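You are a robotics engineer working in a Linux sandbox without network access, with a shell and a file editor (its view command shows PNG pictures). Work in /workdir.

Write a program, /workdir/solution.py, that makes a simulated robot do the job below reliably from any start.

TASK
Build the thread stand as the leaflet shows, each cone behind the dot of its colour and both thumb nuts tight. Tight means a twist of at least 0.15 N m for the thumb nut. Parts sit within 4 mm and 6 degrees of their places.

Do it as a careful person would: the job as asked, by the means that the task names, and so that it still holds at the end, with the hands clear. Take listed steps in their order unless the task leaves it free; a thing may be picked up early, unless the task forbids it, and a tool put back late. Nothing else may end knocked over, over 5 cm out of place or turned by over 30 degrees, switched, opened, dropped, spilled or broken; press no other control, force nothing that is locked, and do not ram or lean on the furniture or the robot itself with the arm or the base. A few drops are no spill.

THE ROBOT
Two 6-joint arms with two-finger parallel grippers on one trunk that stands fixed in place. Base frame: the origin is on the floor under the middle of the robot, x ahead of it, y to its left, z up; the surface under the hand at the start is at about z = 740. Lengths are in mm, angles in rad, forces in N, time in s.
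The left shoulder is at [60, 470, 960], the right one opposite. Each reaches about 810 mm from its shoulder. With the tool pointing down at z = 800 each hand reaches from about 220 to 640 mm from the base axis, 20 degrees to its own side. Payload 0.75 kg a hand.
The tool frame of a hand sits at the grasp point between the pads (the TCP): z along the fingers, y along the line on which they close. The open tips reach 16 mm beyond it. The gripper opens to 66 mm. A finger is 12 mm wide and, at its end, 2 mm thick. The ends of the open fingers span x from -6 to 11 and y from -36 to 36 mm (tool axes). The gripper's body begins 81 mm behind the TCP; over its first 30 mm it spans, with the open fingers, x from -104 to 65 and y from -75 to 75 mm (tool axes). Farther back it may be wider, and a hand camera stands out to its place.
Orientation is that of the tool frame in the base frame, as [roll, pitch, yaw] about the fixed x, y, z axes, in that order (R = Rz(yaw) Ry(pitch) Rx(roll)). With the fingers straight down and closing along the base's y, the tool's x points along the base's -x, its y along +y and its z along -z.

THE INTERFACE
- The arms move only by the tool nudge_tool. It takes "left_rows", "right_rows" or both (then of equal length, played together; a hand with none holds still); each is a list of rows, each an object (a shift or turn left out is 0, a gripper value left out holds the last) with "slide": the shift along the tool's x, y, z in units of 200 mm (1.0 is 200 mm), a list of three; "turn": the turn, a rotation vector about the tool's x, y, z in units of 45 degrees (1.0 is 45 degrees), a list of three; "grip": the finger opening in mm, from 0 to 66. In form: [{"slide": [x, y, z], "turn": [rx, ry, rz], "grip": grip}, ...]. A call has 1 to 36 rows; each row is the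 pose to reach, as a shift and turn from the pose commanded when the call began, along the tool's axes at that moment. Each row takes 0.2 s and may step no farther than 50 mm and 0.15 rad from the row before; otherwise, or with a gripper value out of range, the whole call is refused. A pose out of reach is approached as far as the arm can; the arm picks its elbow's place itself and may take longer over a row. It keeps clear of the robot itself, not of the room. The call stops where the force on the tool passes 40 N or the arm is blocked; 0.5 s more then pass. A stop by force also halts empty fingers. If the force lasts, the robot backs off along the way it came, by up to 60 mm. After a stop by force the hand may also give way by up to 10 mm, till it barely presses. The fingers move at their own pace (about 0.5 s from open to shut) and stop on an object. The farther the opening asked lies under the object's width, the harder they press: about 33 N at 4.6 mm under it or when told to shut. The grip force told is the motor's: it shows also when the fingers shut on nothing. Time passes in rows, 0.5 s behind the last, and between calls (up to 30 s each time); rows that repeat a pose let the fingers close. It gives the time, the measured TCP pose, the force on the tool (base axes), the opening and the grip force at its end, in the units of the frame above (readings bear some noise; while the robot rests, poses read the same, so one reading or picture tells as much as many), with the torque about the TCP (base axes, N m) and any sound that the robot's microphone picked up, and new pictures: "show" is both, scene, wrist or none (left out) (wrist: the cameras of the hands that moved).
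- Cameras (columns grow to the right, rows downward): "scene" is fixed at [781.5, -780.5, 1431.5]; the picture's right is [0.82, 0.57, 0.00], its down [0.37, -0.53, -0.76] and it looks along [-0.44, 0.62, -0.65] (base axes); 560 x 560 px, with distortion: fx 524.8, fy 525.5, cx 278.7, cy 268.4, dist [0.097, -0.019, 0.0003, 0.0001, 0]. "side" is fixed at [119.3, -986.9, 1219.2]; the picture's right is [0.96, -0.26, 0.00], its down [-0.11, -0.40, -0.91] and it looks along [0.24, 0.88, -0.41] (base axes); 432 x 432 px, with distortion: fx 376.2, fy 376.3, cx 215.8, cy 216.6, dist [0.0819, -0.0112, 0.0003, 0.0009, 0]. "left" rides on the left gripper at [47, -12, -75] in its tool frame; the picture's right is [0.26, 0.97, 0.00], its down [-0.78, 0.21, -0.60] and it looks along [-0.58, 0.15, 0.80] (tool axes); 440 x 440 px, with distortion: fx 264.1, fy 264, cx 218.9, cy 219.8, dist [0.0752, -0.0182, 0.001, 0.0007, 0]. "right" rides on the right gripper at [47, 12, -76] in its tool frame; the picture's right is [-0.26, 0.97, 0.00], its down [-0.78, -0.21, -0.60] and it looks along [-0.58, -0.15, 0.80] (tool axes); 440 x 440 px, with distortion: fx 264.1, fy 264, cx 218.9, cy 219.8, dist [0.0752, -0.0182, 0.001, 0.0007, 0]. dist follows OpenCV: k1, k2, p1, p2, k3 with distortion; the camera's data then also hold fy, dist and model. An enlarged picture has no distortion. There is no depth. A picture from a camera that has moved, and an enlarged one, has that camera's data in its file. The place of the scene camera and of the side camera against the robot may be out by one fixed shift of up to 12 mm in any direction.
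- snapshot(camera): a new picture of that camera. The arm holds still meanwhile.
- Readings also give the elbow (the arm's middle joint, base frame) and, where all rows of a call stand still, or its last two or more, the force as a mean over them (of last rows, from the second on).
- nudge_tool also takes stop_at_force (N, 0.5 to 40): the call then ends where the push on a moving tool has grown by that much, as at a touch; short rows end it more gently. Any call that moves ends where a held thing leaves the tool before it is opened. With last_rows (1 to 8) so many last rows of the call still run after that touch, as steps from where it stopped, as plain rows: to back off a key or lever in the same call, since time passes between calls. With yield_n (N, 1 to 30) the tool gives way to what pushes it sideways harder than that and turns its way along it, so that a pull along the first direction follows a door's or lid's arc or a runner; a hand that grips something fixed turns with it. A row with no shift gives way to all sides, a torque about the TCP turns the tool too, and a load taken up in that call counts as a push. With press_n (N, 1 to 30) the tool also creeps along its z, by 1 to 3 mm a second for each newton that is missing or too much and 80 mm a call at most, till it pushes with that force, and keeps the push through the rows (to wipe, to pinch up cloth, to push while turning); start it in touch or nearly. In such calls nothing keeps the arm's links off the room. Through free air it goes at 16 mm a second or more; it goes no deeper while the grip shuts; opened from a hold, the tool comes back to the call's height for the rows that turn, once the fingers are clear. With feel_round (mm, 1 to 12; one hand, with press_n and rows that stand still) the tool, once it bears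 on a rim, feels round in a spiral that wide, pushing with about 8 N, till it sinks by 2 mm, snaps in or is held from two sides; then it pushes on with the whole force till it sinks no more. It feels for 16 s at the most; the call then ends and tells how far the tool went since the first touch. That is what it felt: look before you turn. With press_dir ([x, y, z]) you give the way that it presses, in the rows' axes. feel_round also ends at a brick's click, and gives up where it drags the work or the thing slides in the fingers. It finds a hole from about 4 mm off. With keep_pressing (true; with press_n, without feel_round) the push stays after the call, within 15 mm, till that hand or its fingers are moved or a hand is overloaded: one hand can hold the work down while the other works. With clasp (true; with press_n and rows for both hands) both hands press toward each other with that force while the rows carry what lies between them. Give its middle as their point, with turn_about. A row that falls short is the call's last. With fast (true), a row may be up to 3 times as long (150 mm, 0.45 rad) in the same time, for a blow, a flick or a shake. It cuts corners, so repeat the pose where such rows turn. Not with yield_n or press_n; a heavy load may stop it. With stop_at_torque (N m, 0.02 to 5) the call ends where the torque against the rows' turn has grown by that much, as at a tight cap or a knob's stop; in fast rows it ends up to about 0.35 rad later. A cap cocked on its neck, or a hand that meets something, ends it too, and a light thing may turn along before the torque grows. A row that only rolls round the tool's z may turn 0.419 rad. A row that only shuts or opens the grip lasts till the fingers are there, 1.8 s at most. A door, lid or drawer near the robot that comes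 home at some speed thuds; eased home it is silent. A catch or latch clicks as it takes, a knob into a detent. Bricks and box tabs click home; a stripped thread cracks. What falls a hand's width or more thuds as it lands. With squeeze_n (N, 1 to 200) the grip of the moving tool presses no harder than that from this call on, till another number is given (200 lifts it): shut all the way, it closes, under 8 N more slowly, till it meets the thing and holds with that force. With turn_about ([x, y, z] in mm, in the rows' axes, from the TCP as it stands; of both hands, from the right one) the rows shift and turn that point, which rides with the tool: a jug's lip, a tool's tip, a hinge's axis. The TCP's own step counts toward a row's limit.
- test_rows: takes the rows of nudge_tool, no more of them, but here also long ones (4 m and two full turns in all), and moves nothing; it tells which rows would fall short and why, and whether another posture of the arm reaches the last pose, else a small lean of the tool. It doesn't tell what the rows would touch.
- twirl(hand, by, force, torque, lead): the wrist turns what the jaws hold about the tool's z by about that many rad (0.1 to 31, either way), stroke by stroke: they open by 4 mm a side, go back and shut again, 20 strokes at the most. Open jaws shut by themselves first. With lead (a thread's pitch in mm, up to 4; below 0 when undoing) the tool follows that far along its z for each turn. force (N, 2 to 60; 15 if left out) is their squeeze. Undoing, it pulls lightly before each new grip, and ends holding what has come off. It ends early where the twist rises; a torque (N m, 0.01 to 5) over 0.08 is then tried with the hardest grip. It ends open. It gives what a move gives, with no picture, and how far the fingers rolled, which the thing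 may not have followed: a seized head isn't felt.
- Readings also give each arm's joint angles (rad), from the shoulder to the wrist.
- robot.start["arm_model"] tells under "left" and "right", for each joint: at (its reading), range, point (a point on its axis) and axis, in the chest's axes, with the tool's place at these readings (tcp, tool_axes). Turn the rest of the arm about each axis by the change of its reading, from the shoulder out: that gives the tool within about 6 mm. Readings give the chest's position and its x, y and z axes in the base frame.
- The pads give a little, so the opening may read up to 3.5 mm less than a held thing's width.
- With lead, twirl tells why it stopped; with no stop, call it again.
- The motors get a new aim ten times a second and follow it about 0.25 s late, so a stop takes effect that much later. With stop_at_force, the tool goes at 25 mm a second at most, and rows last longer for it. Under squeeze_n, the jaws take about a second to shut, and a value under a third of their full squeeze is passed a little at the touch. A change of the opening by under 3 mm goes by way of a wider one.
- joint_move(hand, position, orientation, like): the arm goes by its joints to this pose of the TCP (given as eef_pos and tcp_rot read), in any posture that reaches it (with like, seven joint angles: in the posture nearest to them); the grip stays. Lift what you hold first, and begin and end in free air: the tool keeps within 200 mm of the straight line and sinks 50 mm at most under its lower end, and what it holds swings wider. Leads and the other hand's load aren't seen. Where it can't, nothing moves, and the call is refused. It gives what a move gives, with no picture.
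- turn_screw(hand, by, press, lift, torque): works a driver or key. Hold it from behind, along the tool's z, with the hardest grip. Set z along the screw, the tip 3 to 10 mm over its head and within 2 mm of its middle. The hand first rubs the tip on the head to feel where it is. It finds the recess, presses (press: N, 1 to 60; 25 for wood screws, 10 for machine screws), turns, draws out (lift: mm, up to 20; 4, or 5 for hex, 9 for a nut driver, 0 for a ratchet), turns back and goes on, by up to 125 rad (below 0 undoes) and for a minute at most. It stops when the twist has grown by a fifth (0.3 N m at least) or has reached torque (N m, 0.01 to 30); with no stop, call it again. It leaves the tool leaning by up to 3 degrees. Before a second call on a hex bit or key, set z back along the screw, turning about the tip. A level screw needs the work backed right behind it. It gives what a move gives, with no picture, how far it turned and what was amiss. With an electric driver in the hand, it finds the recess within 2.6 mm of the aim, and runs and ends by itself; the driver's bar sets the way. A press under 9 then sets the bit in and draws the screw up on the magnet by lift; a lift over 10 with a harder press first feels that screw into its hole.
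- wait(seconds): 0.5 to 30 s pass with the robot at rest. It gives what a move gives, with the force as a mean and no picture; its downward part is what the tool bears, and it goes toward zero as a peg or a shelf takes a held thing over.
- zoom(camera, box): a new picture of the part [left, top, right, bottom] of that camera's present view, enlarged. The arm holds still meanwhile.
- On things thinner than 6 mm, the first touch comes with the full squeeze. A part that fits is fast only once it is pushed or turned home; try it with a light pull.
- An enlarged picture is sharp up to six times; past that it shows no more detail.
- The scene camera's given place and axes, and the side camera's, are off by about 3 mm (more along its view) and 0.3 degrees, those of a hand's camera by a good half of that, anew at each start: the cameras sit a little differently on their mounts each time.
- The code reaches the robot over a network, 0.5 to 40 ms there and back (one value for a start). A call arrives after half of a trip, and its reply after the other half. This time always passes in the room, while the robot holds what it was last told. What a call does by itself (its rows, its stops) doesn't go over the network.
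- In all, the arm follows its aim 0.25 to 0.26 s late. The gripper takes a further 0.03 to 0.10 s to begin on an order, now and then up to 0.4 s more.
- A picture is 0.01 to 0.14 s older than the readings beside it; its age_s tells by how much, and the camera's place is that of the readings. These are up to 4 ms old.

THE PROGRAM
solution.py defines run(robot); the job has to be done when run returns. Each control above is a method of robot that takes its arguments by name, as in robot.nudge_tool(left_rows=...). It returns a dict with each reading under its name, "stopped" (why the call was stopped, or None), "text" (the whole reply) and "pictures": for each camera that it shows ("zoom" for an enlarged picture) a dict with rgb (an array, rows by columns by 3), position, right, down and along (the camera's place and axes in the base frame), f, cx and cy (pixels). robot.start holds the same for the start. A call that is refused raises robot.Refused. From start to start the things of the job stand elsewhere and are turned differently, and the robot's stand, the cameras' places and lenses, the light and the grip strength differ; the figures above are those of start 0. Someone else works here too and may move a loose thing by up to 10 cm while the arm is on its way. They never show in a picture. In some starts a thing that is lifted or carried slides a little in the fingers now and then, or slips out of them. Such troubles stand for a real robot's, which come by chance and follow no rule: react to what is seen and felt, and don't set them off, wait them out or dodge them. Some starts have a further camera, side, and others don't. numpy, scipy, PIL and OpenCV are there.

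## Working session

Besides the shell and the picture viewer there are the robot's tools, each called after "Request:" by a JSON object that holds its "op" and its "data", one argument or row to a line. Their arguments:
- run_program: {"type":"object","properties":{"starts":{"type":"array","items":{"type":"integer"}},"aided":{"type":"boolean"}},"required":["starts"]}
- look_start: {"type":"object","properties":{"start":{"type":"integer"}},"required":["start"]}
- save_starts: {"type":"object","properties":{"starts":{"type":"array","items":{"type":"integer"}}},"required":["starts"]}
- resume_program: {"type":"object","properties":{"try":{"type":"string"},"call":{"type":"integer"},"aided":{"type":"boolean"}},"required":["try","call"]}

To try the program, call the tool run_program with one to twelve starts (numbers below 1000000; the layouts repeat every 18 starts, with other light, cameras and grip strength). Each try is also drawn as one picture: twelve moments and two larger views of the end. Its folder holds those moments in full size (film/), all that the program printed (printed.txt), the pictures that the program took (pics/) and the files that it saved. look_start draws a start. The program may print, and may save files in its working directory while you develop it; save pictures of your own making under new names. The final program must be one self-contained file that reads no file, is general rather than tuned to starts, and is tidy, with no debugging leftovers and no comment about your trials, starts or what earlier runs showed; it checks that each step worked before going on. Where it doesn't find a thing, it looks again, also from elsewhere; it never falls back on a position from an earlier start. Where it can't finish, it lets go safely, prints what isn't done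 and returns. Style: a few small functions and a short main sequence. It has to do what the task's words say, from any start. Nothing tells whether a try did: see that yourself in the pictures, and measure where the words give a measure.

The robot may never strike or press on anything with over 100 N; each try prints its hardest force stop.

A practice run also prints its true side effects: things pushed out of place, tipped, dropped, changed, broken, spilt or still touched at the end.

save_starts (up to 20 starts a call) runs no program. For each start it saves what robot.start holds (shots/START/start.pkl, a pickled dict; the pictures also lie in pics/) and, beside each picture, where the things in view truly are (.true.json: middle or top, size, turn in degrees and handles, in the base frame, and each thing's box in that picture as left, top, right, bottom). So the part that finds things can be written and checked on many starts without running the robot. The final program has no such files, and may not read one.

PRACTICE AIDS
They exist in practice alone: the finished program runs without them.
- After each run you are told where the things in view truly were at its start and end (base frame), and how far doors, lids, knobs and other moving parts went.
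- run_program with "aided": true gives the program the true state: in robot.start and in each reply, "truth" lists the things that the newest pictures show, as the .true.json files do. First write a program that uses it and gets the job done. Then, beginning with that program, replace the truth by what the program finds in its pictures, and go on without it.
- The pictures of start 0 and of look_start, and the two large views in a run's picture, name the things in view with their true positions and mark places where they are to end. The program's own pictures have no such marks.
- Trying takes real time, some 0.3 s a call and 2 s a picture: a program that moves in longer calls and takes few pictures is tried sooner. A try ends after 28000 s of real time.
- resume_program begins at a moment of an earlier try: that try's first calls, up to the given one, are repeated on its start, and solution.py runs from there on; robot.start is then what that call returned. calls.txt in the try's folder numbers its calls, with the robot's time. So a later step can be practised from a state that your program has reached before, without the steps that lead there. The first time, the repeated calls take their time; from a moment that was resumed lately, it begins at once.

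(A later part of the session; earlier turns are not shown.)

Request:
{"op": "run_program", "data": {
  "starts": [90,92,93,94,95,97,98,101,104,105,107,123]
}}

```text
start 90: the program ran to its end; ended at 939 s after 873 calls; force stops 0; side effects: none; picture: runs/029_start90/film.png
truly, at the start (base frame, mm): thread stand base middle [381.0, 11.0, 790.0], turned -102.0 degrees; cone dish middle [489.0, -505.0, 749.0], turned 79.0 degrees; cone holder middle [248.0, 303.0, 766.0], turned -91.0 degrees; yellow overlock cone middle [490.0, 394.0, 802.0], turned -112.0 degrees; cone dish middle [252.0, -263.0, 755.0], turned -90.0 degrees; cone holder middle [250.0, 413.0, 766.0], turned -91.0 degrees; green overlock cone middle [487.0, 298.0, 802.0], turned -91.0 degrees; cone dish middle [353.0, -284.0, 755.0], turned 41.0 degrees; cone holder middle [316.0, 272.0, 766.0], turned 66.0 degrees; red overlock cone middle [402.0, 410.0, 802.0], turned -91.0 degrees; cone dish middle [595.0, -387.0, 749.0], turned -104.0 degrees; cone holder middle [321.0, 377.0, 766.0], turned 168.0 degrees; blue overlock cone middle [399.0, 300.0, 802.0], turned -91.0 degrees; thread guide bar middle [215.0, 14.0, 764.0], turned -92.0 degrees; square post middle [478.0, -268.0, 856.0], turned -90.0 degrees; square post middle [478.0, -368.0, 856.0], turned -90.0 degrees
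truly, at the end (base frame, mm): thread stand base middle [381.0, 11.0, 790.0], turned -102.0 degrees; cone dish middle [370.0, -99.0, 765.0], turned 127.0 degrees; cone holder middle [385.0, -27.0, 794.0], turned 132.0 degrees; yellow overlock cone middle [416.0, 115.0, 815.0], turned -154.0 degrees; cone dish middle [400.0, 44.0, 765.0], turned 139.0 degrees; cone holder middle [415.0, 116.0, 794.0], turned -110.0 degrees; green overlock cone middle [400.0, 44.0, 815.0], turned -135.0 degrees; cone dish middle [414.0, 115.0, 765.0], turned 38.0 degrees; cone holder middle [370.0, -98.0, 794.0], turned -124.0 degrees; red overlock cone middle [386.0, -27.0, 815.0], turned -129.0 degrees; cone dish middle [385.0, -27.0, 765.0], turned -63.0 degrees; cone holder middle [400.0, 44.0, 794.0], turned 131.0 degrees; blue overlock cone middle [372.0, -98.0, 815.0], turned 91.0 degrees; thread guide bar middle [392.0, 9.0, 960.0], turned -102.0 degrees; square post middle [425.0, 165.0, 866.0], turned -15.0 degrees; square post middle [359.0, -147.0, 866.0], turned -14.0 degrees
The thread stand is built.

start 92: the program ran to its end; ended at 1004 s after 932 calls; force stops 0; side effects: none; picture: runs/029_start92/film.png
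truly, at the start (base frame, mm): thread stand base middle [452.0, 58.0, 790.0], turned -96.0 degrees; cone dish middle [308.0, -458.0, 749.0], turned 45.0 degrees; cone holder middle [288.0, 333.0, 766.0], turned -90.0 degrees; yellow overlock cone middle [528.0, 443.0, 802.0], turned -90.0 degrees; cone dish middle [640.0, -380.0, 749.0], turned -147.0 degrees; cone holder middle [444.0, 548.0, 760.0], turned 133.0 degrees; green overlock cone middle [528.0, 333.0, 802.0], turned -90.0 degrees; cone dish middle [425.0, -317.0, 755.0], turned 111.0 degrees; cone holder middle [638.0, 348.0, 760.0], turned -1.0 degrees; red overlock cone middle [440.0, 443.0, 802.0], turned -90.0 degrees; cone dish middle [323.0, -241.0, 755.0], turned 87.0 degrees; cone holder middle [360.0, 443.0, 766.0], turned -90.0 degrees; blue overlock cone middle [440.0, 333.0, 802.0], turned -90.0 degrees; thread guide bar middle [278.0, 52.0, 764.0], turned -94.0 degrees; square post middle [528.0, -218.0, 856.0], turned -90.0 degrees; square post middle [528.0, -318.0, 856.0], turned -90.0 degrees
truly, at the end (base frame, mm): thread stand base middle [452.0, 58.0, 790.0], turned -96.0 degrees; cone dish middle [451.0, -53.0, 765.0], turned 103.0 degrees; cone holder middle [451.0, -53.0, 794.0], turned -58.0 degrees; yellow overlock cone middle [477.0, 165.0, 815.0], turned -126.0 degrees; cone dish middle [459.0, 20.0, 765.0], turned -113.0 degrees; cone holder middle [475.0, 165.0, 794.0], turned 92.0 degrees; green overlock cone middle [467.0, 93.0, 815.0], turned -111.0 degrees; cone dish middle [467.0, 92.0, 765.0], turned 154.0 degrees; cone holder middle [459.0, 20.0, 794.0], turned -29.0 degrees; red overlock cone middle [460.0, 20.0, 815.0], turned -139.0 degrees; cone dish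 middle [475.0, 165.0, 765.0], turned 124.0 degrees; cone holder middle [467.0, 93.0, 794.0], turned -149.0 degrees; blue overlock cone middle [452.0, -52.0, 815.0], turned 31.0 degrees; thread guide bar middle [462.0, 58.0, 961.0], turned -96.0 degrees; square post middle [480.0, 216.0, 866.0], turned -9.0 degrees; square post middle [444.0, -102.0, 868.0], turned -9.0 degrees
The thread stand is built.

start 93: the program ran to its end; ended at 970 s after 922 calls; force stops 0; side effects: none; picture: runs/029_start93/film.png
truly, at the start (base frame, mm): thread stand base middle [445.0, 44.0, 790.0], turned -91.0 degrees; cone dish middle [302.0, -323.0, 755.0], turned -90.0 degrees; cone holder middle [298.0, 343.0, 766.0], turned -88.0 degrees; yellow overlock cone middle [533.0, 452.0, 802.0], turned -91.0 degrees; cone dish middle [302.0, -213.0, 755.0], turned -90.0 degrees; cone holder middle [294.0, 453.0, 766.0], turned -88.0 degrees; green overlock cone middle [538.0, 353.0, 802.0], turned -88.0 degrees; cone dish middle [399.0, -323.0, 755.0], turned -90.0 degrees; cone holder middle [373.0, 312.0, 766.0], turned 110.0 degrees; red overlock cone middle [445.0, 460.0, 802.0], turned -88.0 degrees; cone dish middle [388.0, -220.0, 755.0], turned 5.0 degrees; cone holder middle [362.0, 437.0, 766.0], turned 140.0 degrees; blue overlock cone middle [450.0, 350.0, 802.0], turned -88.0 degrees; thread guide bar middle [261.0, 71.0, 764.0], turned -96.0 degrees; square post middle [528.0, -218.0, 856.0], turned -90.0 degrees; square post middle [528.0, -318.0, 856.0], turned -90.0 degrees
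truly, at the end (base frame, mm): thread stand base middle [445.0, 44.0, 790.0], turned -91.0 degrees; cone dish middle [455.0, -66.0, 765.0], turned -71.0 degrees; cone holder middle [456.0, 8.0, 794.0], turned -54.0 degrees; yellow overlock cone middle [458.0, 153.0, 815.0], turned -123.0 degrees; cone dish middle [457.0, 80.0, 765.0], turned -66.0 degrees; cone holder middle [457.0, 153.0, 794.0], turned -128.0 degrees; green overlock cone middle [457.0, 80.0, 815.0], turned -114.0 degrees; cone dish middle [455.0, 7.0, 765.0], turned 100.0 degrees; cone holder middle [455.0, -65.0, 794.0], turned -69.0 degrees; red overlock cone middle [456.0, 9.0, 815.0], turned -132.0 degrees; cone dish middle [458.0, 154.0, 765.0], turned 46.0 degrees; cone holder middle [456.0, 81.0, 794.0], turned 113.0 degrees; blue overlock cone middle [454.0, -65.0, 815.0], turned 72.0 degrees; thread guide bar middle [456.0, 45.0, 960.0], turned -91.0 degrees; square post middle [457.0, 205.0, 866.0], turned -2.0 degrees; square post middle [454.0, -116.0, 866.0], turned -93.0 degrees
The thread stand is built.

start 94: the program ran to its end; ended at 1110 s after 1088 calls; force stops 0; side effects: none; picture: runs/029_start94/film.png
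truly, at the start (base frame, mm): thread stand base middle [438.0, 74.0, 790.0], turned -90.0 degrees; cone dish middle [302.0, -323.0, 755.0], turned -90.0 degrees; cone holder middle [498.0, 592.0, 760.0], turned 162.0 degrees; yellow overlock cone middle [528.0, 443.0, 802.0], turned -90.0 degrees; cone dish middle [302.0, -213.0, 755.0], turned -90.0 degrees; cone holder middle [394.0, 535.0, 760.0], turned 91.0 degrees; green overlock cone middle [528.0, 333.0, 802.0], turned -90.0 degrees; cone dish middle [399.0, -323.0, 755.0], turned -90.0 degrees; cone holder middle [311.0, 304.0, 766.0], turned -45.0 degrees; red overlock cone middle [440.0, 443.0, 802.0], turned -90.0 degrees; cone dish middle [624.0, -320.0, 749.0], turned -51.0 degrees; cone holder middle [652.0, 398.0, 760.0], turned -144.0 degrees; blue overlock cone middle [437.0, 304.0, 802.0], turned 167.0 degrees; thread guide bar middle [298.0, 64.0, 764.0], turned -96.0 degrees; square post middle [528.0, -218.0, 856.0], turned -90.0 degrees; square post middle [528.0, -318.0, 856.0], turned -90.0 degrees
truly, at the end (base frame, mm): thread stand base middle [438.0, 74.0, 790.0], turned -90.0 degrees; cone dish middle [449.0, 37.0, 765.0], turned 141.0 degrees; cone holder middle [450.0, 184.0, 794.0], turned 157.0 degrees; yellow overlock cone middle [450.0, 186.0, 815.0], turned -118.0 degrees; cone dish middle [450.0, 184.0, 765.0], turned -164.0 degrees; cone holder middle [450.0, 111.0, 794.0], turned -5.0 degrees; green overlock cone middle [451.0, 110.0, 815.0], turned -119.0 degrees; cone dish middle [450.0, 110.0, 765.0], turned 30.0 degrees; cone holder middle [449.0, -35.0, 794.0], turned 96.0 degrees; red overlock cone middle [450.0, 36.0, 815.0], turned -134.0 degrees; cone dish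 middle [449.0, -35.0, 765.0], turned -99.0 degrees; cone holder middle [449.0, 37.0, 794.0], turned 142.0 degrees; blue overlock cone middle [450.0, -34.0, 815.0], turned 145.0 degrees; thread guide bar middle [449.0, 75.0, 960.0], turned -90.0 degrees; square post middle [449.0, 235.0, 866.0], turned -3.0 degrees; square post middle [449.0, -86.0, 866.0], turned -91.0 degrees
The thread stand is built.

start 95: the program ran to its end; ended at 1032 s after 1019 calls; force stops 0; side effects: none; picture: runs/029_start95/film.png
truly, at the start (base frame, mm): thread stand base middle [462.0, 57.0, 790.0], turned -87.0 degrees; cone dish middle [302.0, -323.0, 755.0], turned -90.0 degrees; cone holder middle [362.0, 543.0, 760.0], turned 80.0 degrees; yellow overlock cone middle [528.0, 443.0, 802.0], turned -90.0 degrees; cone dish middle [369.0, -447.0, 749.0], turned 75.0 degrees; cone holder middle [288.0, 443.0, 766.0], turned -90.0 degrees; green overlock cone middle [528.0, 333.0, 802.0], turned -90.0 degrees; cone dish middle [702.0, -265.0, 749.0], turned 26.0 degrees; cone holder middle [329.0, 336.0, 766.0], turned -84.0 degrees; red overlock cone middle [440.0, 443.0, 802.0], turned -90.0 degrees; cone dish middle [470.0, -337.0, 755.0], turned 2.0 degrees; cone holder middle [360.0, 443.0, 766.0], turned -90.0 degrees; blue overlock cone middle [440.0, 333.0, 802.0], turned -90.0 degrees; thread guide bar middle [278.0, 49.0, 764.0], turned -97.0 degrees; square post middle [528.0, -218.0, 856.0], turned -90.0 degrees; square post middle [528.0, -318.0, 856.0], turned -90.0 degrees
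truly, at the end (base frame, mm): thread stand base middle [454.0, 54.0, 790.0], turned -90.0 degrees; cone dish middle [465.0, 17.0, 765.0], turned 80.0 degrees; cone holder middle [466.0, 163.0, 794.0], turned 38.0 degrees; yellow overlock cone middle [466.0, 162.0, 815.0], turned -135.0 degrees; cone dish middle [464.0, -56.0, 765.0], turned 119.0 degrees; cone holder middle [465.0, 90.0, 794.0], turned -127.0 degrees; green overlock cone middle [466.0, 89.0, 815.0], turned -117.0 degrees; cone dish middle [465.0, 163.0, 765.0], turned 118.0 degrees; cone holder middle [464.0, -56.0, 794.0], turned 97.0 degrees; red overlock cone middle [465.0, 18.0, 815.0], turned -140.0 degrees; cone dish middle [465.0, 90.0, 765.0], turned -73.0 degrees; cone holder middle [465.0, 18.0, 794.0], turned -129.0 degrees; blue overlock cone middle [463.0, -55.0, 815.0], turned 103.0 degrees; thread guide bar middle [465.0, 54.0, 960.0], turned -90.0 degrees; square post middle [465.0, 214.0, 866.0], turned -3.0 degrees; square post middle [465.0, -107.0, 866.0], turned -3.0 degrees
The thread stand is built.

start 97: the program ran to its end; ended at 1010 s after 961 calls; force stops 0; side effects: none; picture: runs/029_start97/film.png
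truly, at the start (base frame, mm): thread stand base middle [449.0, 119.0, 790.0], turned -91.0 degrees; cone dish middle [302.0, -273.0, 755.0], turned -90.0 degrees; cone holder middle [288.0, 388.0, 766.0], turned -92.0 degrees; yellow overlock cone middle [531.0, 491.0, 802.0], turned -91.0 degrees; cone dish middle [711.0, -213.0, 749.0], turned -8.0 degrees; cone holder middle [291.0, 498.0, 766.0], turned -91.0 degrees; green overlock cone middle [528.0, 381.0, 802.0], turned -91.0 degrees; cone dish middle [346.0, -425.0, 749.0], turned -94.0 degrees; cone holder middle [360.0, 386.0, 766.0], turned -91.0 degrees; red overlock cone middle [443.0, 494.0, 802.0], turned -91.0 degrees; cone dish middle [399.0, -163.0, 755.0], turned -90.0 degrees; cone holder middle [463.0, 578.0, 760.0], turned 43.0 degrees; blue overlock cone middle [440.0, 384.0, 802.0], turned -91.0 degrees; thread guide bar middle [284.0, 98.0, 764.0], turned -89.0 degrees; square post middle [528.0, -168.0, 856.0], turned -90.0 degrees; square post middle [528.0, -268.0, 856.0], turned -90.0 degrees
truly, at the end (base frame, mm): thread stand base middle [429.0, 100.0, 790.0], turned -97.0 degrees; cone dish middle [444.0, 135.0, 765.0], turned -108.0 degrees; cone holder middle [436.0, 63.0, 794.0], turned -118.0 degrees; yellow overlock cone middle [453.0, 207.0, 815.0], turned -121.0 degrees; cone dish middle [436.0, 62.0, 765.0], turned -32.0 degrees; cone holder middle [445.0, 135.0, 794.0], turned -133.0 degrees; green overlock cone middle [446.0, 135.0, 815.0], turned -111.0 degrees; cone dish middle [427.0, -9.0, 765.0], turned 67.0 degrees; cone holder middle [427.0, -9.0, 794.0], turned -134.0 degrees; red overlock cone middle [436.0, 64.0, 815.0], turned -139.0 degrees; cone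 dish middle [453.0, 207.0, 765.0], turned -111.0 degrees; cone holder middle [453.0, 208.0, 794.0], turned 76.0 degrees; blue overlock cone middle [428.0, -8.0, 815.0], turned 99.0 degrees; thread guide bar middle [440.0, 98.0, 960.0], turned -97.0 degrees; square post middle [458.0, 258.0, 866.0], turned -9.0 degrees; square post middle [421.0, -60.0, 866.0], turned -9.0 degrees
The thread stand is built.

start 98: the program ran to its end; ended at 1107 s after 1075 calls; force stops 0; side effects: none; picture: runs/029_start98/film.png
truly, at the start (base frame, mm): thread stand base middle [470.0, 2.0, 790.0], turned -95.0 degrees; cone dish middle [352.0, -373.0, 755.0], turned -90.0 degrees; cone holder middle [345.0, 283.0, 766.0], turned -89.0 degrees; yellow overlock cone middle [584.0, 396.0, 802.0], turned -89.0 degrees; cone dish middle [454.0, -254.0, 755.0], turned -62.0 degrees; cone holder middle [695.0, 263.0, 760.0], turned -77.0 degrees; green overlock cone middle [585.0, 286.0, 802.0], turned -89.0 degrees; cone dish middle [783.0, -420.0, 749.0], turned 156.0 degrees; cone holder middle [417.0, 283.0, 766.0], turned -89.0 degrees; red overlock cone middle [479.0, 417.0, 802.0], turned 65.0 degrees; cone dish middle [470.0, -357.0, 755.0], turned 109.0 degrees; cone holder middle [394.0, 424.0, 766.0], turned -46.0 degrees; blue overlock cone middle [497.0, 285.0, 802.0], turned -89.0 degrees; thread guide bar middle [324.0, -1.0, 764.0], turned -84.0 degrees; square post middle [578.0, -268.0, 856.0], turned -90.0 degrees; square post middle [578.0, -368.0, 856.0], turned -90.0 degrees
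truly, at the end (base frame, mm): thread stand base middle [470.0, 2.0, 790.0], turned -95.0 degrees; cone dish middle [477.0, -36.0, 765.0], turned -70.0 degrees; cone holder middle [477.0, -35.0, 794.0], turned 107.0 degrees; yellow overlock cone middle [493.0, 108.0, 815.0], turned -109.0 degrees; cone dish middle [492.0, 110.0, 765.0], turned -49.0 degrees; cone holder middle [484.0, 38.0, 794.0], turned -74.0 degrees; green overlock cone middle [485.0, 38.0, 815.0], turned 113.0 degrees; cone dish middle [471.0, -108.0, 765.0], turned -89.0 degrees; cone holder middle [470.0, -109.0, 794.0], turned -119.0 degrees; red overlock cone middle [477.0, -35.0, 815.0], turned 177.0 degrees; cone dish middle [485.0, 38.0, 765.0], turned -137.0 degrees; cone holder middle [492.0, 109.0, 794.0], turned -109.0 degrees; blue overlock cone middle [469.0, -109.0, 815.0], turned 131.0 degrees; thread guide bar middle [482.0, 0.0, 960.0], turned -95.0 degrees; square post middle [496.0, 160.0, 866.0], turned -8.0 degrees; square post middle [466.0, -159.0, 866.0], turned -98.0 degrees
The thread stand is built.

start 101: the program ran to its end; ended at 1063 s after 1050 calls; force stops 0; side effects: none; picture: runs/029_start101/film.png
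truly, at the start (base frame, mm): thread stand base middle [388.0, 56.0, 790.0], turned -95.0 degrees; cone dish middle [345.0, -314.0, 755.0], turned 33.0 degrees; cone holder middle [245.0, 340.0, 766.0], turned -91.0 degrees; yellow overlock cone middle [486.0, 448.0, 802.0], turned -91.0 degrees; cone dish middle [252.0, -213.0, 755.0], turned -90.0 degrees; cone holder middle [246.0, 450.0, 766.0], turned -91.0 degrees; green overlock cone middle [485.0, 338.0, 802.0], turned -91.0 degrees; cone dish middle [589.0, -248.0, 749.0], turned 113.0 degrees; cone holder middle [317.0, 340.0, 766.0], turned -91.0 degrees; red overlock cone middle [398.0, 449.0, 802.0], turned -91.0 degrees; cone dish middle [349.0, -213.0, 755.0], turned -90.0 degrees; cone holder middle [436.0, 545.0, 760.0], turned -119.0 degrees; blue overlock cone middle [397.0, 339.0, 802.0], turned -91.0 degrees; thread guide bar middle [255.0, 56.0, 764.0], turned -95.0 degrees; square post middle [478.0, -218.0, 856.0], turned -90.0 degrees; square post middle [478.0, -318.0, 856.0], turned -90.0 degrees
truly, at the end (base frame, mm): thread stand base middle [388.0, 56.0, 790.0], turned -95.0 degrees; cone dish middle [390.0, -53.0, 765.0], turned 59.0 degrees; cone holder middle [396.0, 19.0, 794.0], turned -102.0 degrees; yellow overlock cone middle [408.0, 166.0, 815.0], turned -124.0 degrees; cone dish middle [401.0, 92.0, 765.0], turned -148.0 degrees; cone holder middle [402.0, 92.0, 794.0], turned -131.0 degrees; green overlock cone middle [403.0, 91.0, 815.0], turned -125.0 degrees; cone dish middle [396.0, 19.0, 765.0], turned 165.0 degrees; cone holder middle [391.0, -53.0, 794.0], turned -134.0 degrees; red overlock cone middle [398.0, 20.0, 815.0], turned -148.0 degrees; cone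 dish middle [408.0, 165.0, 765.0], turned 9.0 degrees; cone holder middle [408.0, 165.0, 794.0], turned -176.0 degrees; blue overlock cone middle [393.0, -53.0, 815.0], turned 73.0 degrees; thread guide bar middle [399.0, 55.0, 960.0], turned -95.0 degrees; square post middle [412.0, 215.0, 866.0], turned -7.0 degrees; square post middle [386.0, -104.0, 866.0], turned -7.0 degrees
The thread stand is built.

start 104: the program ran to its end; ended at 1109 s after 1105 calls; force stops 0; side effects: none; picture: runs/029_start104/film.png
truly, at the start (base frame, mm): thread stand base middle [409.0, 10.0, 790.0], turned -90.0 degrees; cone dish middle [252.0, -373.0, 755.0], turned -90.0 degrees; cone holder middle [312.0, 185.0, 760.0], turned 179.0 degrees; yellow overlock cone middle [286.0, 531.0, 802.0], turned -7.0 degrees; cone dish middle [252.0, -263.0, 755.0], turned -90.0 degrees; cone holder middle [256.0, 292.0, 766.0], turned -7.0 degrees; green overlock cone middle [395.0, 517.0, 802.0], turned -7.0 degrees; cone dish middle [357.0, -323.0, 755.0], turned -178.0 degrees; cone holder middle [374.0, 350.0, 766.0], turned -7.0 degrees; red overlock cone middle [259.0, 450.0, 802.0], turned 158.0 degrees; cone dish middle [684.0, -297.0, 749.0], turned 45.0 degrees; cone holder middle [337.0, 499.0, 766.0], turned 12.0 degrees; blue overlock cone middle [384.0, 429.0, 802.0], turned -7.0 degrees; thread guide bar middle [237.0, 29.0, 764.0], turned -89.0 degrees; square post middle [478.0, -268.0, 856.0], turned -90.0 degrees; square post middle [478.0, -368.0, 856.0], turned -90.0 degrees
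truly, at the end (base frame, mm): thread stand base middle [409.0, 10.0, 790.0], turned -90.0 degrees; cone dish middle [420.0, -100.0, 765.0], turned -73.0 degrees; cone holder middle [420.0, -100.0, 794.0], turned -14.0 degrees; yellow overlock cone middle [422.0, 120.0, 815.0], turned -59.0 degrees; cone dish middle [420.0, 119.0, 765.0], turned 90.0 degrees; cone holder middle [420.0, -26.0, 794.0], turned -20.0 degrees; green overlock cone middle [420.0, 45.0, 815.0], turned -71.0 degrees; cone dish middle [421.0, 47.0, 765.0], turned 12.0 degrees; cone holder middle [420.0, 46.0, 794.0], turned -98.0 degrees; red overlock cone middle [422.0, -26.0, 815.0], turned 86.0 degrees; cone dish middle [420.0, -26.0, 765.0], turned -65.0 degrees; cone holder middle [421.0, 120.0, 794.0], turned -29.0 degrees; blue overlock cone middle [422.0, -101.0, 815.0], turned 136.0 degrees; thread guide bar middle [419.0, 10.0, 960.0], turned -90.0 degrees; square post middle [420.0, 170.0, 866.0], turned -3.0 degrees; square post middle [420.0, -151.0, 867.0], turned -92.0 degrees
The thread stand is built.

start 105: the program ran to its end; ended at 1049 s after 1049 calls; force stops 0; side effects: none; picture: runs/029_start105/film.png
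truly, at the start (base frame, mm): thread stand base middle [408.0, 108.0, 790.0], turned 84.0 degrees; cone dish middle [423.0, -426.0, 749.0], turned 15.0 degrees; cone holder middle [240.0, 379.0, 766.0], turned -90.0 degrees; yellow overlock cone middle [480.0, 487.0, 802.0], turned -90.0 degrees; cone dish middle [308.0, -260.0, 755.0], turned 95.0 degrees; cone holder middle [240.0, 489.0, 766.0], turned -90.0 degrees; green overlock cone middle [478.0, 396.0, 802.0], turned 132.0 degrees; cone dish middle [627.0, -207.0, 749.0], turned -72.0 degrees; cone holder middle [312.0, 378.0, 766.0], turned -90.0 degrees; red overlock cone middle [392.0, 488.0, 802.0], turned -90.0 degrees; cone dish middle [353.0, -142.0, 755.0], turned 21.0 degrees; cone holder middle [312.0, 488.0, 766.0], turned -90.0 degrees; blue overlock cone middle [392.0, 378.0, 802.0], turned -90.0 degrees; thread guide bar middle [235.0, 109.0, 764.0], turned -97.0 degrees; square post middle [478.0, -168.0, 856.0], turned -90.0 degrees; square post middle [478.0, -268.0, 856.0], turned -90.0 degrees
truly, at the end (base frame, mm): thread stand base middle [408.0, 108.0, 790.0], turned 84.0 degrees; cone dish middle [386.0, 0.0, 765.0], turned 68.0 degrees; cone holder middle [394.0, 73.0, 794.0], turned -113.0 degrees; yellow overlock cone middle [386.0, -1.0, 815.0], turned -141.0 degrees; cone dish middle [401.0, 146.0, 765.0], turned 134.0 degrees; cone holder middle [408.0, 219.0, 794.0], turned -136.0 degrees; green overlock cone middle [395.0, 74.0, 815.0], turned 97.0 degrees; cone dish middle [393.0, 73.0, 765.0], turned -43.0 degrees; cone holder middle [386.0, 0.0, 794.0], turned -103.0 degrees; red overlock cone middle [401.0, 148.0, 815.0], turned -144.0 degrees; cone dish middle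 [408.0, 218.0, 765.0], turned -104.0 degrees; cone holder middle [401.0, 146.0, 794.0], turned -144.0 degrees; blue overlock cone middle [409.0, 220.0, 815.0], turned -110.0 degrees; thread guide bar middle [398.0, 110.0, 960.0], turned -96.0 degrees; square post middle [380.0, -50.0, 866.0], turned -9.0 degrees; bobbin middle [445.0, 104.0, 761.0], turned 31.0 degrees
The thread stand is built.

start 107: the program ran to its end; ended at 956 s after 915 calls; force stops 0; side effects: none; picture: runs/029_start107/film.png
truly, at the start (base frame, mm): thread stand base middle [447.0, 116.0, 790.0], turned -106.0 degrees; cone dish middle [302.0, -273.0, 755.0], turned -90.0 degrees; cone holder middle [288.0, 383.0, 766.0], turned -90.0 degrees; yellow overlock cone middle [528.0, 493.0, 802.0], turned -90.0 degrees; cone dish middle [302.0, -163.0, 755.0], turned -90.0 degrees; cone holder middle [348.0, 498.0, 766.0], turned 43.0 degrees; green overlock cone middle [528.0, 383.0, 802.0], turned -90.0 degrees; cone dish middle [456.0, -413.0, 749.0], turned 54.0 degrees; cone holder middle [357.0, 405.0, 766.0], turned -28.0 degrees; red overlock cone middle [427.0, 483.0, 802.0], turned -88.0 degrees; cone dish middle [684.0, -267.0, 749.0], turned 94.0 degrees; cone holder middle [447.0, 630.0, 760.0], turned 107.0 degrees; blue overlock cone middle [440.0, 383.0, 802.0], turned -90.0 degrees; thread guide bar middle [274.0, 119.0, 764.0], turned -86.0 degrees; square post middle [528.0, -168.0, 856.0], turned -90.0 degrees; square post middle [528.0, -268.0, 856.0], turned -90.0 degrees
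truly, at the end (base frame, mm): thread stand base middle [438.0, 106.0, 790.0], turned -108.0 degrees; cone dish middle [461.0, 137.0, 765.0], turned -143.0 degrees; cone holder middle [415.0, -1.0, 794.0], turned 124.0 degrees; yellow overlock cone middle [483.0, 206.0, 815.0], turned -128.0 degrees; cone dish middle [483.0, 206.0, 765.0], turned -9.0 degrees; cone holder middle [461.0, 137.0, 794.0], turned -25.0 degrees; green overlock cone middle [461.0, 137.0, 815.0], turned -124.0 degrees; cone dish middle [415.0, -2.0, 765.0], turned 108.0 degrees; cone holder middle [438.0, 68.0, 794.0], turned -83.0 degrees; red overlock cone middle [438.0, 67.0, 815.0], turned -135.0 degrees; cone dish middle [438.0, 68.0, 765.0], turned 67.0 degrees; cone holder middle [483.0, 206.0, 794.0], turned 51.0 degrees; blue overlock cone middle [416.0, 0.0, 815.0], turned -123.0 degrees; thread guide bar middle [450.0, 102.0, 960.0], turned -108.0 degrees; square post middle [498.0, 254.0, 866.0], turned -21.0 degrees; square post middle [399.0, -49.0, 866.0], turned -20.0 degrees
The thread stand is built.

start 123: the program ran to its end; ended at 995 s after 943 calls; force stops 0; side effects: none; picture: runs/029_start123/film.png
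truly, at the start (base frame, mm): thread stand base middle [408.0, 108.0, 790.0], turned 84.0 degrees; cone dish middle [423.0, -426.0, 749.0], turned 15.0 degrees; cone holder middle [240.0, 379.0, 766.0], turned -90.0 degrees; yellow overlock cone middle [480.0, 487.0, 802.0], turned -90.0 degrees; cone dish middle [308.0, -260.0, 755.0], turned 95.0 degrees; cone holder middle [240.0, 489.0, 766.0], turned -90.0 degrees; green overlock cone middle [478.0, 396.0, 802.0], turned 132.0 degrees; cone dish middle [627.0, -207.0, 749.0], turned -72.0 degrees; cone holder middle [312.0, 378.0, 766.0], turned -90.0 degrees; red overlock cone middle [392.0, 488.0, 802.0], turned -90.0 degrees; cone dish middle [353.0, -142.0, 755.0], turned 21.0 degrees; cone holder middle [312.0, 488.0, 766.0], turned -90.0 degrees; blue overlock cone middle [392.0, 378.0, 802.0], turned -90.0 degrees; thread guide bar middle [235.0, 109.0, 764.0], turned -97.0 degrees; square post middle [478.0, -168.0, 856.0], turned -90.0 degrees; square post middle [478.0, -268.0, 856.0], turned -90.0 degrees
truly, at the end (base frame, mm): thread stand base middle [408.0, 108.0, 790.0], turned 84.0 degrees; cone dish middle [386.0, 0.0, 765.0], turned 56.0 degrees; cone holder middle [393.0, 72.0, 794.0], turned -118.0 degrees; yellow overlock cone middle [385.0, 0.0, 815.0], turned -137.0 degrees; cone dish middle [400.0, 146.0, 765.0], turned 134.0 degrees; cone holder middle [408.0, 218.0, 794.0], turned -133.0 degrees; green overlock cone middle [393.0, 71.0, 815.0], turned 97.0 degrees; cone dish middle [394.0, 73.0, 765.0], turned -84.0 degrees; cone holder middle [386.0, 0.0, 794.0], turned -107.0 degrees; red overlock cone middle [400.0, 147.0, 815.0], turned -127.0 degrees; cone dish middle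 [408.0, 218.0, 765.0], turned -105.0 degrees; cone holder middle [401.0, 146.0, 794.0], turned -149.0 degrees; blue overlock cone middle [409.0, 218.0, 815.0], turned -108.0 degrees; thread guide bar middle [397.0, 110.0, 960.0], turned -96.0 degrees; square post middle [413.0, 269.0, 866.0], turned -8.0 degrees; square post middle [381.0, -50.0, 866.0], turned -8.0 degrees
The thread stand is built.
```

```bash
cd /workdir && grep -E "TROUBLE|FAIL|CRASH|DROP|swung" runs/029*/out.txt | cut -c1-220; for d in runs/029*; do echo "$d: $(grep -c engage $d/out.txt) engages; nutz $(grep 'nut z' $d/out.txt | awk '{printf "%s ", $NF}')"; done; cat runs/029_start92/printed.txt | head
```

```text
runs/029_start101/out.txt:234 201s swung 0.60 50 0.23
runs/029_start101/out.txt:269 238s swung 0.63 50 0.27
runs/029_start101/out.txt:299 271s swung 0.53 45 0.20
runs/029_start101/out.txt:418 388s TROUBLE the cone is not where it was @persist>fit_on>fetch>pick>grasp>reach_for>sight_grip
runs/029_start104/out.txt:194 152s swung 0.57 47 3.98
runs/029_start104/out.txt:225 182s swung 0.60 50 0.28
runs/029_start104/out.txt:246 205s swung 0.60 50 0.26
runs/029_start104/out.txt:255 213s swung 0.59 47 4.86
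runs/029_start104/out.txt:310 284s swung 0.61 47 3.46
runs/029_start104/out.txt:341 313s swung 0.54 44 0.63
runs/029_start104/out.txt:384 359s TROUBLE stopped in row 8 (left hand): the held thing left the tool; the commanded pose is now the measured one @persist>fit_on>sight_seat>carry>travel>follow>send
runs/029_start105/out.txt:260 228s swung 0.60 50 3.56
runs/029_start105/out.txt:272 242s TROUBLE the dish is not where it was @persist>fit_on>fetch>pick>grasp>reach_for>sight_grip
runs/029_start105/out.txt:430 358s swung 0.61 48 0.03
runs/029_start107/out.txt:258 228s swung 0.60 49 0.09
runs/029_start107/out.txt:337 313s swung 0.61 49 0.13
runs/029_start123/out.txt:257 223s swung 0.61 49 3.10
runs/029_start123/out.txt:321 291s swung 0.59 47 0.20
runs/029_start90/out.txt:238 206s swung 0.67 57 0.25
runs/029_start90/out.txt:265 235s swung 0.59 46 0.27
runs/029_start90/out.txt:290 263s swung 0.62 52 0.16
runs/029_start92/out.txt:265 247s swung 0.57 46 0.06
runs/029_start92/out.txt:295 278s swung 0.56 46 1.84
runs/029_start92/out.txt:325 311s swung 0.53 43 0.23
runs/029_start93/out.txt:227 189s swung 0.59 49 0.19
runs/029_start93/out.txt:275 237s swung 0.65 51 0.26
runs/029_start93/out.txt:301 268s swung 0.64 49 1.43
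runs/029_start93/out.txt:332 298s swung 0.58 49 3.78
runs/029_start94/out.txt:217 190s swung 0.58 49 0.11
runs/029_start94/out.txt:332 318s swung 0.65 51 0.18
runs/029_start94/out.txt:370 358s TROUBLE the holder is not where it was @persist>fit_on>fetch>pick>grasp>reach_for>sight_grip
runs/029_start95/out.txt:155 112s swung 0.72 42 8.62
runs/029_start95/out.txt:280 263s swung 0.58 47 3.62
runs/029_start95/out.txt:289 270s swung 0.58 45 1.79
runs/029_start95/out.txt:292 278s swung 0.60 47 0.35
runs/029_start95/out.txt:300 284s swung 0.65 50 0.54
runs/029_start95/out.txt:303 286s swung 0.61 48 0.81
runs/029_start95/out.txt:312 294s swung 0.68 54 2.64
runs/029_start95/out.txt:393 381s swung 0.65 80 0.20
runs/029_start95/out.txt:459 445s TROUBLE the cone is not where it was @persist>fit_on>fetch>pick>grasp>reach_for>sight_grip
runs/029_start97/out.txt:247 214s swung 0.63 51 0.19
runs/029_start97/out.txt:296 265s swung 0.62 50 2.91
runs/029_start97/out.txt:341 322s swung 0.55 43 0.17
runs/029_start97/out.txt:374 356s swung 0.59 48 0.43
runs/029_start98/out.txt:219 186s swung 0.61 49 0.51
runs/029_start98/out.txt:228 193s swung 0.67 57 0.34
runs/029_start98/out.txt:257 225s swung 0.66 53 0.17
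runs/029_start98/out.txt:493 478s TROUBLE stopped in row 7 (left hand): the held thing left the tool; the commanded pose is now the measured one @persist>fit_on>sight_seat>carry>travel>follow>send
runs/029_start101: 22 engages; nutz 5.06 4.06 3.18 2.12 1.31 0.31 -0.24 -0.29 5.80 5.43 3.97 3.34 2.64 1.56 0.79 
runs/029_start104: 19 engages; nutz 5.57 4.31 3.78 2.72 1.82 0.93 0.72 4.62 3.67 2.79 1.96 1.82 0.35 0.13 
runs/029_start105: 19 engages; nutz 5.20 4.35 3.32 2.36 1.45 0.64 0.03 5.00 4.12 1.91 1.97 1.40 0.62 -0.23 
runs/029_start107: 19 engages; nutz 4.75 3.66 2.83 2.08 1.24 0.22 -0.33 5.49 4.35 3.56 2.63 2.00 1.14 1.33 
runs/029_start123: 19 engages; nutz 5.01 4.09 3.20 2.39 1.48 0.65 -0.17 5.79 4.67 3.51 2.97 2.07 1.01 0.78 
runs/029_start90: 19 engages; nutz 5.22 4.42 4.05 2.59 2.19 0.89 0.36 5.68 4.66 3.80 2.99 2.04 1.01 0.38 
runs/029_start92: 19 engages; nutz 5.15 4.19 2.99 2.32 1.28 0.29 0.06 4.54 3.83 2.80 2.17 1.28 0.55 -0.22 
runs/029_start93: 19 engages; nutz 5.33 4.50 3.46 3.00 1.83 0.89 0.41 5.23 4.53 3.18 2.65 1.57 0.78 0.37 
runs/029_start94: 19 engages; nutz 5.56 4.39 3.81 2.83 1.92 1.06 0.16 5.72 4.30 3.85 2.61 1.88 0.89 0.96 0.27 
runs/029_start95: 21 engages; nutz 5.32 4.62 3.72 2.75 1.97 1.20 0.24 5.32 4.72 3.66 2.86 1.92 1.02 2.27 
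runs/029_start97: 19 engages; nutz 5.34 4.45 3.36 2.55 1.51 0.56 0.15 5.34 3.94 3.79 3.08 1.87 1.12 0.80 
runs/029_start98: 20 engages; nutz 5.59 4.96 3.95 3.01 2.06 1.16 0.44 5.53 4.65 3.99 2.86 2.26 1.05 0.50 
The thread stand is built.
```

View /workdir/runs/029_start104/film.png

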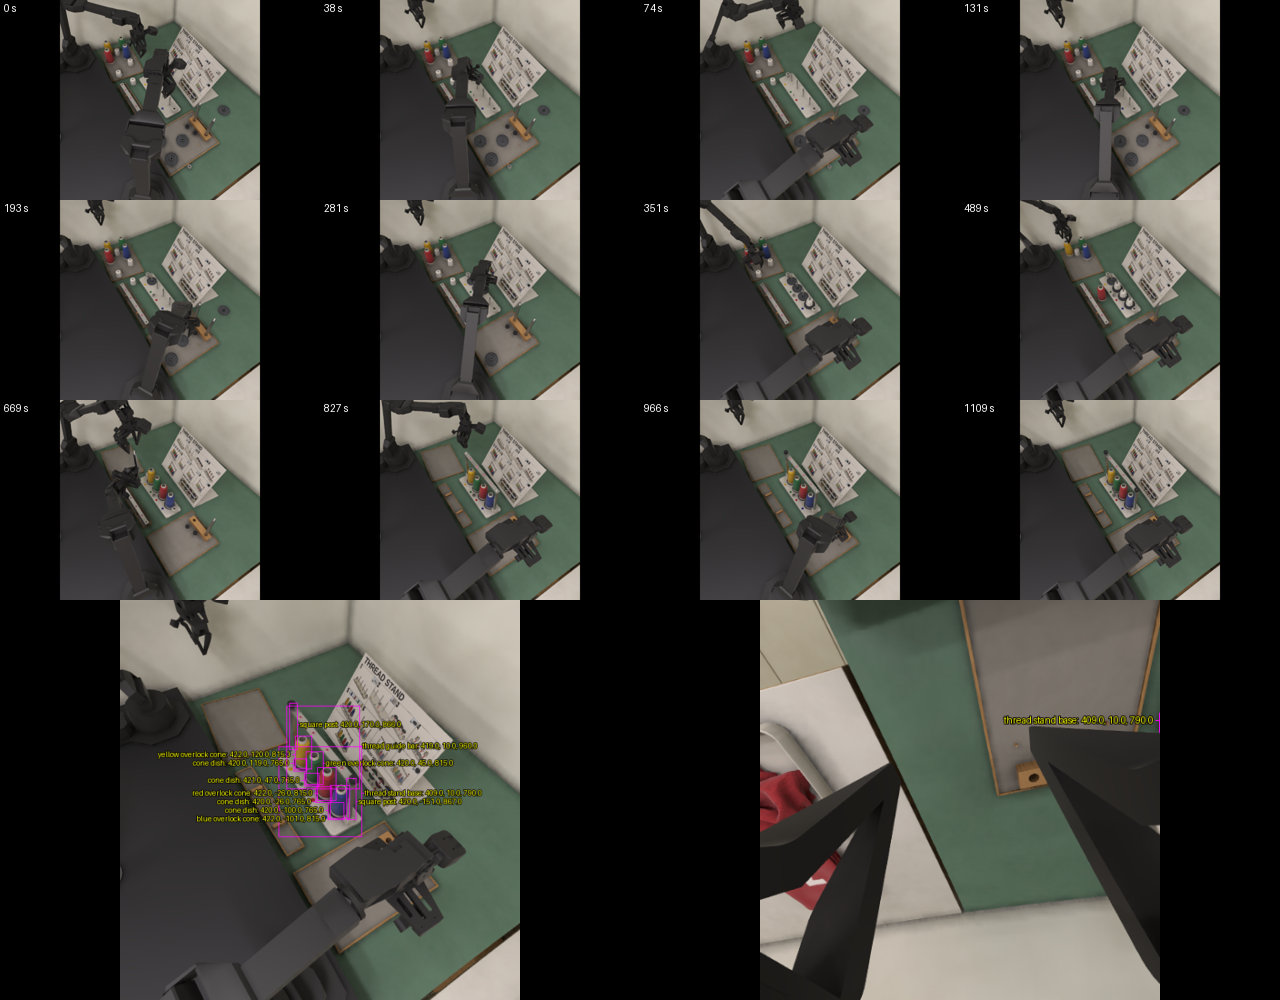

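```bash
cd /workdir && export OPENBLAS_NUM_THREADS=1 && cat dev/survey.py | head -40; echo ----; grep -v ' steer ' runs/029_start92/out.txt | awk '/seat post/{f=1} f' | cut -c1-150 | grep -v proof | head -120
```

```text
# usage: survey.py run [k]  -> runs/RUN/survey<k>.pkl (views) + surveystate<k>.pkl, for the k-th look_around
import sys
K=int(sys.argv[2]) if len(sys.argv)>2 else 0
sys.argv=[sys.argv[0],sys.argv[1],'999999']
src=open('/workdir/dev/replay.py').read()
exec(src[:src.index('run(Replay())')])
N=[0]; WIDE=[None]; nb=Bench.note_bar; nr=Bench.note_round_parts
def pack(V): return [dict(v.__dict__,image=cv2.imencode('.png',v.image.astype(np.uint8))[1],covered=cv2.imencode('.png',v.covered)[1]) for v in V]
def nb2(s,v): WIDE[0]=v; nb(s,v)
def nr2(s,v):
    if N[0]==K:
        pickle.dump((pack(WIDE[0]),pack(v)),open(f'{R}/survey{K}.pkl','wb')); save_state(s,f'{R}/surveystate{K}.pkl'); os._exit(0)
    N[0]+=1; nr(s,v)
Bench.note_bar=nb2; Bench.note_round_parts=nr2
run(Replay())
----
554 536s === seat post [-160. 11. 16.]
554 536s plan right 104.26 -80.00 189.93 7.00 [300. 60. 900.]
557 543s measure rack right 1.00 216 [-2.6 3.6 0.6] 0.17
560 545s measure rack right 0.97 165 [-0.1 -0.2 -0.8] 0.25
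564 549s gap 11.30
565 549s measure post right 0.92 34 [ 7.7 1.1 -3.3] 0.59
565 549s hold [-101. 0.6 30.4] [56.4 -0. ] 11.30
567 551s measure rack right 1.00 84 [ 0.2 -0.6 2.3] 0.78
568 551s measure rack right 0.91 67 [ -6. -4.5 -21.7] 1.81
569 551s measure post right 0.89 40 [ 0.1 -0.5 -1.1] 3.62
569 551s hold [-101. 0.6 30.4] [56.4 -0. ] 11.30
571 554s measure post right 0.95 39 [ 0.4 -0.7 0.7] 0.76
571 554s hold [-101. 0.6 30.4] [56.4 -0. ] 11.30
573 556s measure post left 0.80 125 [ 2.5 -1.6 -1.2] 1.42
576 558s measure post left 0.82 123 [ 2. -3. 0.1] 2.56
583 565s gap 11.30
584 565s measure post left 0.79 104 [-2.3 2.1 -4. ] 1.02
584 565s hold [ 26. -1.6 192.3] [-8.9 0.6] 11.30
586 568s travel 59.64 1 7 6
589 576s measure post left 0.73 120 [-0.2 0.3 -1. ] 0.31
589 576s hold [ 26.4 -1.3 193.2] [-9.2 0.6] 11.30
590 576s base left 1.00 21 [ 0. -0.2 -0.3 -0. -0.4 -0.4]
592 578s measure socket left 0.65 94 [0.6 1.1 0.1] 0.70
593 578s measure foot left 0.77 34 [ 0.4 0.3 -0. ] 0.39
599 584s engage [ 0.5 -0.5 -9.1] 1.30 -2.20 3.90
600 585s down 4.27 4.80 -2.40 8.70
601 585s measure post left 0.83 104 [ 8. 2.4 -1.9] 2.42
601 585s hold [ 18.8 2.1 196.4] [-7.1 -0.4] 11.30
601 585s home -4.03 9.40
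605 589s measure post left 0.76 99 [11.2 -2.1 2.9] 3.76
605 589s === seat post [160. 11. 16.]
605 589s direct 0.26 right 0.00
608 593s measure post right 0.85 127 [ 1.2 -0.8 -1. ] 0.76
610 594s measure post right 0.66 101 [ 7.4 -2. -4.1] 2.26
617 602s gap 11.30
618 602s measure post right 0.66 78 [-7.7 3. 3.3] 0.26
618 602s hold [ 6.4 3.3 186.5] [-1.6 -1.1] 11.30
620 603s measure rack right 0.96 326 [-2.4 -0.6 2.2] 0.66
621 603s measure rack right 0.81 249 [ -2.1 2.3 -21.3] 5.29
622 603s measure post right 0.77 113 [-0.3 -0. -0.2] 0.36
622 603s hold [ 6.7 3.3 186.8] [-1.8 -1.1] 11.30
624 606s measure post right 0.70 105 [ 0.5 0.1 -0.1] 0.07
624 606s hold [ 6.5 2.8 186.9] [-1.8 -1. ] 11.30
625 606s base right 1.00 71 [ 1.3 0.8 -0.1 0.7 -0.3 -0.3]
627 608s measure socket right 0.62 88 [-0. 0.6 0. ] 0.40
628 608s measure foot right 0.86 38 [-0.1 0.4 -0. ] 0.26
632 613s engage [-0.4 0.1 -9.6] 4.30 3.90 3.10
633 614s down 4.90 1.60 2.30 7.80
634 614s measure post right 0.76 77 [-1.4 -2.6 -2. ] 0.88
634 614s hold [ 8.9 4.1 188.7] [-2.9 -1.5] 11.30
634 614s home -3.07 1.59
638 618s measure post right 0.84 127 [ 0.7 1.6 -0.6] 0.53
638 618s === seat guide bar [ 0. 11. 216.]
638 618s plan right [ 0 25 7] 2.63
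639 620s plan left [ 0 25 7] 2.81
642 625s measure guide bar right 0.84 211 [-3.2 1.2 2.5] 0.72
644 626s measure guide bar right 0.84 235 [-0.5 -0.1 -1.1] 1.83
647 629s measure guide bar left 0.83 208 [3.6 0.8 0.8] 1.45
649 630s measure guide bar left 0.85 232 [-0.9 -0.2 -0.9] 1.09
652 634s gap 21.50 21.50
653 634s measure guide bar right 0.81 197 [ 0.1 -0.1 0.2] 1.82
653 634s hold [-123.1 1.5 70.1] [-24.2 -0.3] 21.50
654 634s measure guide bar left 0.82 202 [-0.4 -0.4 -0.3] 1.30
654 634s hold [-125.6 0.3 68.8] [-23.8 -0.1] 21.50
656 636s measure guide bar right 0.75 187 [-0.7 0.6 2.4] 1.89
656 636s hold [-124.6 2.2 68.1] [-23.1 -0.1] 21.50
657 636s measure guide bar left 0.76 192 [-0. -0.5 -1.3] 1.71
657 636s hold [-125.5 0.3 70.2] [-24.2 -1.2] 21.50
660 643s measure guide bar right 0.74 179 [ 0.9 -0.3 0.3] 0.43
660 643s hold [-124.5 1.3 67.7] [-23.1 -0.8] 21.50
661 643s measure guide bar left 0.79 191 [ 0.1 0.2 -0.9] 0.29
661 643s hold [-125. 0.3 70.9] [-24.5 -1.1] 21.50
662 643s measure post right 0.71 65 [-0.3 0.2 0. ] 0.29
663 643s measure post left 0.73 69 [ 0.5 -0.4 0.2] 0.52
668 649s engage [ 1.1 -0.4 -9.4] 0.70 0.60 4.20
675 657s engage [ 1.5 1.6 -10.5] 1.40 1.10 2.30
676 658s down 6.15 -10.50 -9.40 -0.30
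677 658s measure guide bar right 0.81 170 [-1.2 -0.3 -1.3] 2.07
677 658s hold [-123.6 2.4 68.7] [-23.6 1. ] 21.50
678 658s measure guide bar left 0.67 147 [-0.1 -0.3 -1.7] 0.22
678 658s hold [-124.5 0.2 72.6] [-25.2 -0.3] 21.50
678 658s home 0.30 3.34
681 661s measure guide bar right 0.74 171 [ 0.8 -0.2 -0.4] 0.27
682 661s measure guide bar left 0.77 192 [0.7 1.5 0.6] 0.45
682 661s === seat thumb nut [-160. 11. 230.]
685 671s measure thumb nut right 0.63 111 [-2.8 0.6 1.3] 0.63
687 672s measure thumb nut right 0.68 121 [ 1.7 0.2 -3.8] 2.13
691 677s gap 23.80
692 677s measure thumb nut right 0.64 89 [-0.6 -0. 0.7] 1.47
692 677s hold [-0.2 0. 19.3] [-0.5 -0.4] 23.80
694 679s measure thumb nut right 0.81 109 [-1.4 -0.6 1.4] 2.07
694 679s hold [ 1.3 0.4 17.9] [-3.7 -1.1] 23.80
694 679s relay [346. 0. 740.] 10.18
696 687s measure thumb nut right 0.81 110 [ 0. 0.1 -0.2] 0.44
696 687s hold [ 1.2 0.4 18.1] [-3.6 -1.3] 23.80
701 693s direct 3.35 left 0.00
704 699s measure thumb nut left 0.79 142 [3. 0.2 0. ] 1.18
707 702s measure thumb nut left 0.72 129 [ 0.1 -0.5 0.1] 1.46
710 705s gap 23.50
711 705s measure thumb nut left 0.71 96 [-0.3 -0.1 0.8] 0.45
711 705s hold [-1.1 -0. 18.5] [ 2. -0.2] 23.50
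713 707s measure thumb nut left 0.77 106 [-0.1 0.1 -0.2] 1.64
713 707s hold [-0.9 -0.1 18.7] [-0.1 0.3] 23.50
715 713s measure thumb nut left 0.82 113 [ 0.1 -0. -0.1] 0.55
715 713s hold [-1. -0.1 18.8] [-0.2 0.5] 23.50
716 713s base left 0.94 95 [-1. -0.5 0.3 0.1 0.1 -0. ]
718 714s measure stud left 0.84 32 [ 0.1 -0.3 -0.1] 0.54
722 719s engage [ 1.5 -1.6 -6.1] 1.80 -1.80 9.80
723 720s down 5.79 6.10 -4.40 14.00
724 720s measure thumb nut left 0.78 108 [-0.2 0.1 -0.1] 2.13
724 720s hold [-0.8 -0.1 19. ] [-3.1 0.8] 23.50
724 720s home -0.25 2.41
728 724s measure thumb nut left 0.68 121 [-0.2 -0.1 -0.1] 1.22
730 725s measure thumb nut left 0.73 127 [-0.2 -0.3 -0.7] 1.43
732 727s measure thumb nut left 0.61 108 [-0.3 -0.1 0.9] 0.17
733 727s measure thumb nut left 0.62 110 [-0.2 -0.2 1.1] 0.48
739 734s measure thumb nut left 0.63 114 [ 0.1 -0.1 -0.7] 1.56
742 740s stroke 0.04 2.82 23.80 24.40 None
746 746s measure thumb nut left 0.60 106 [-0.2 0.7 -0.6] 0.38
748 749s nut z 5.15
```

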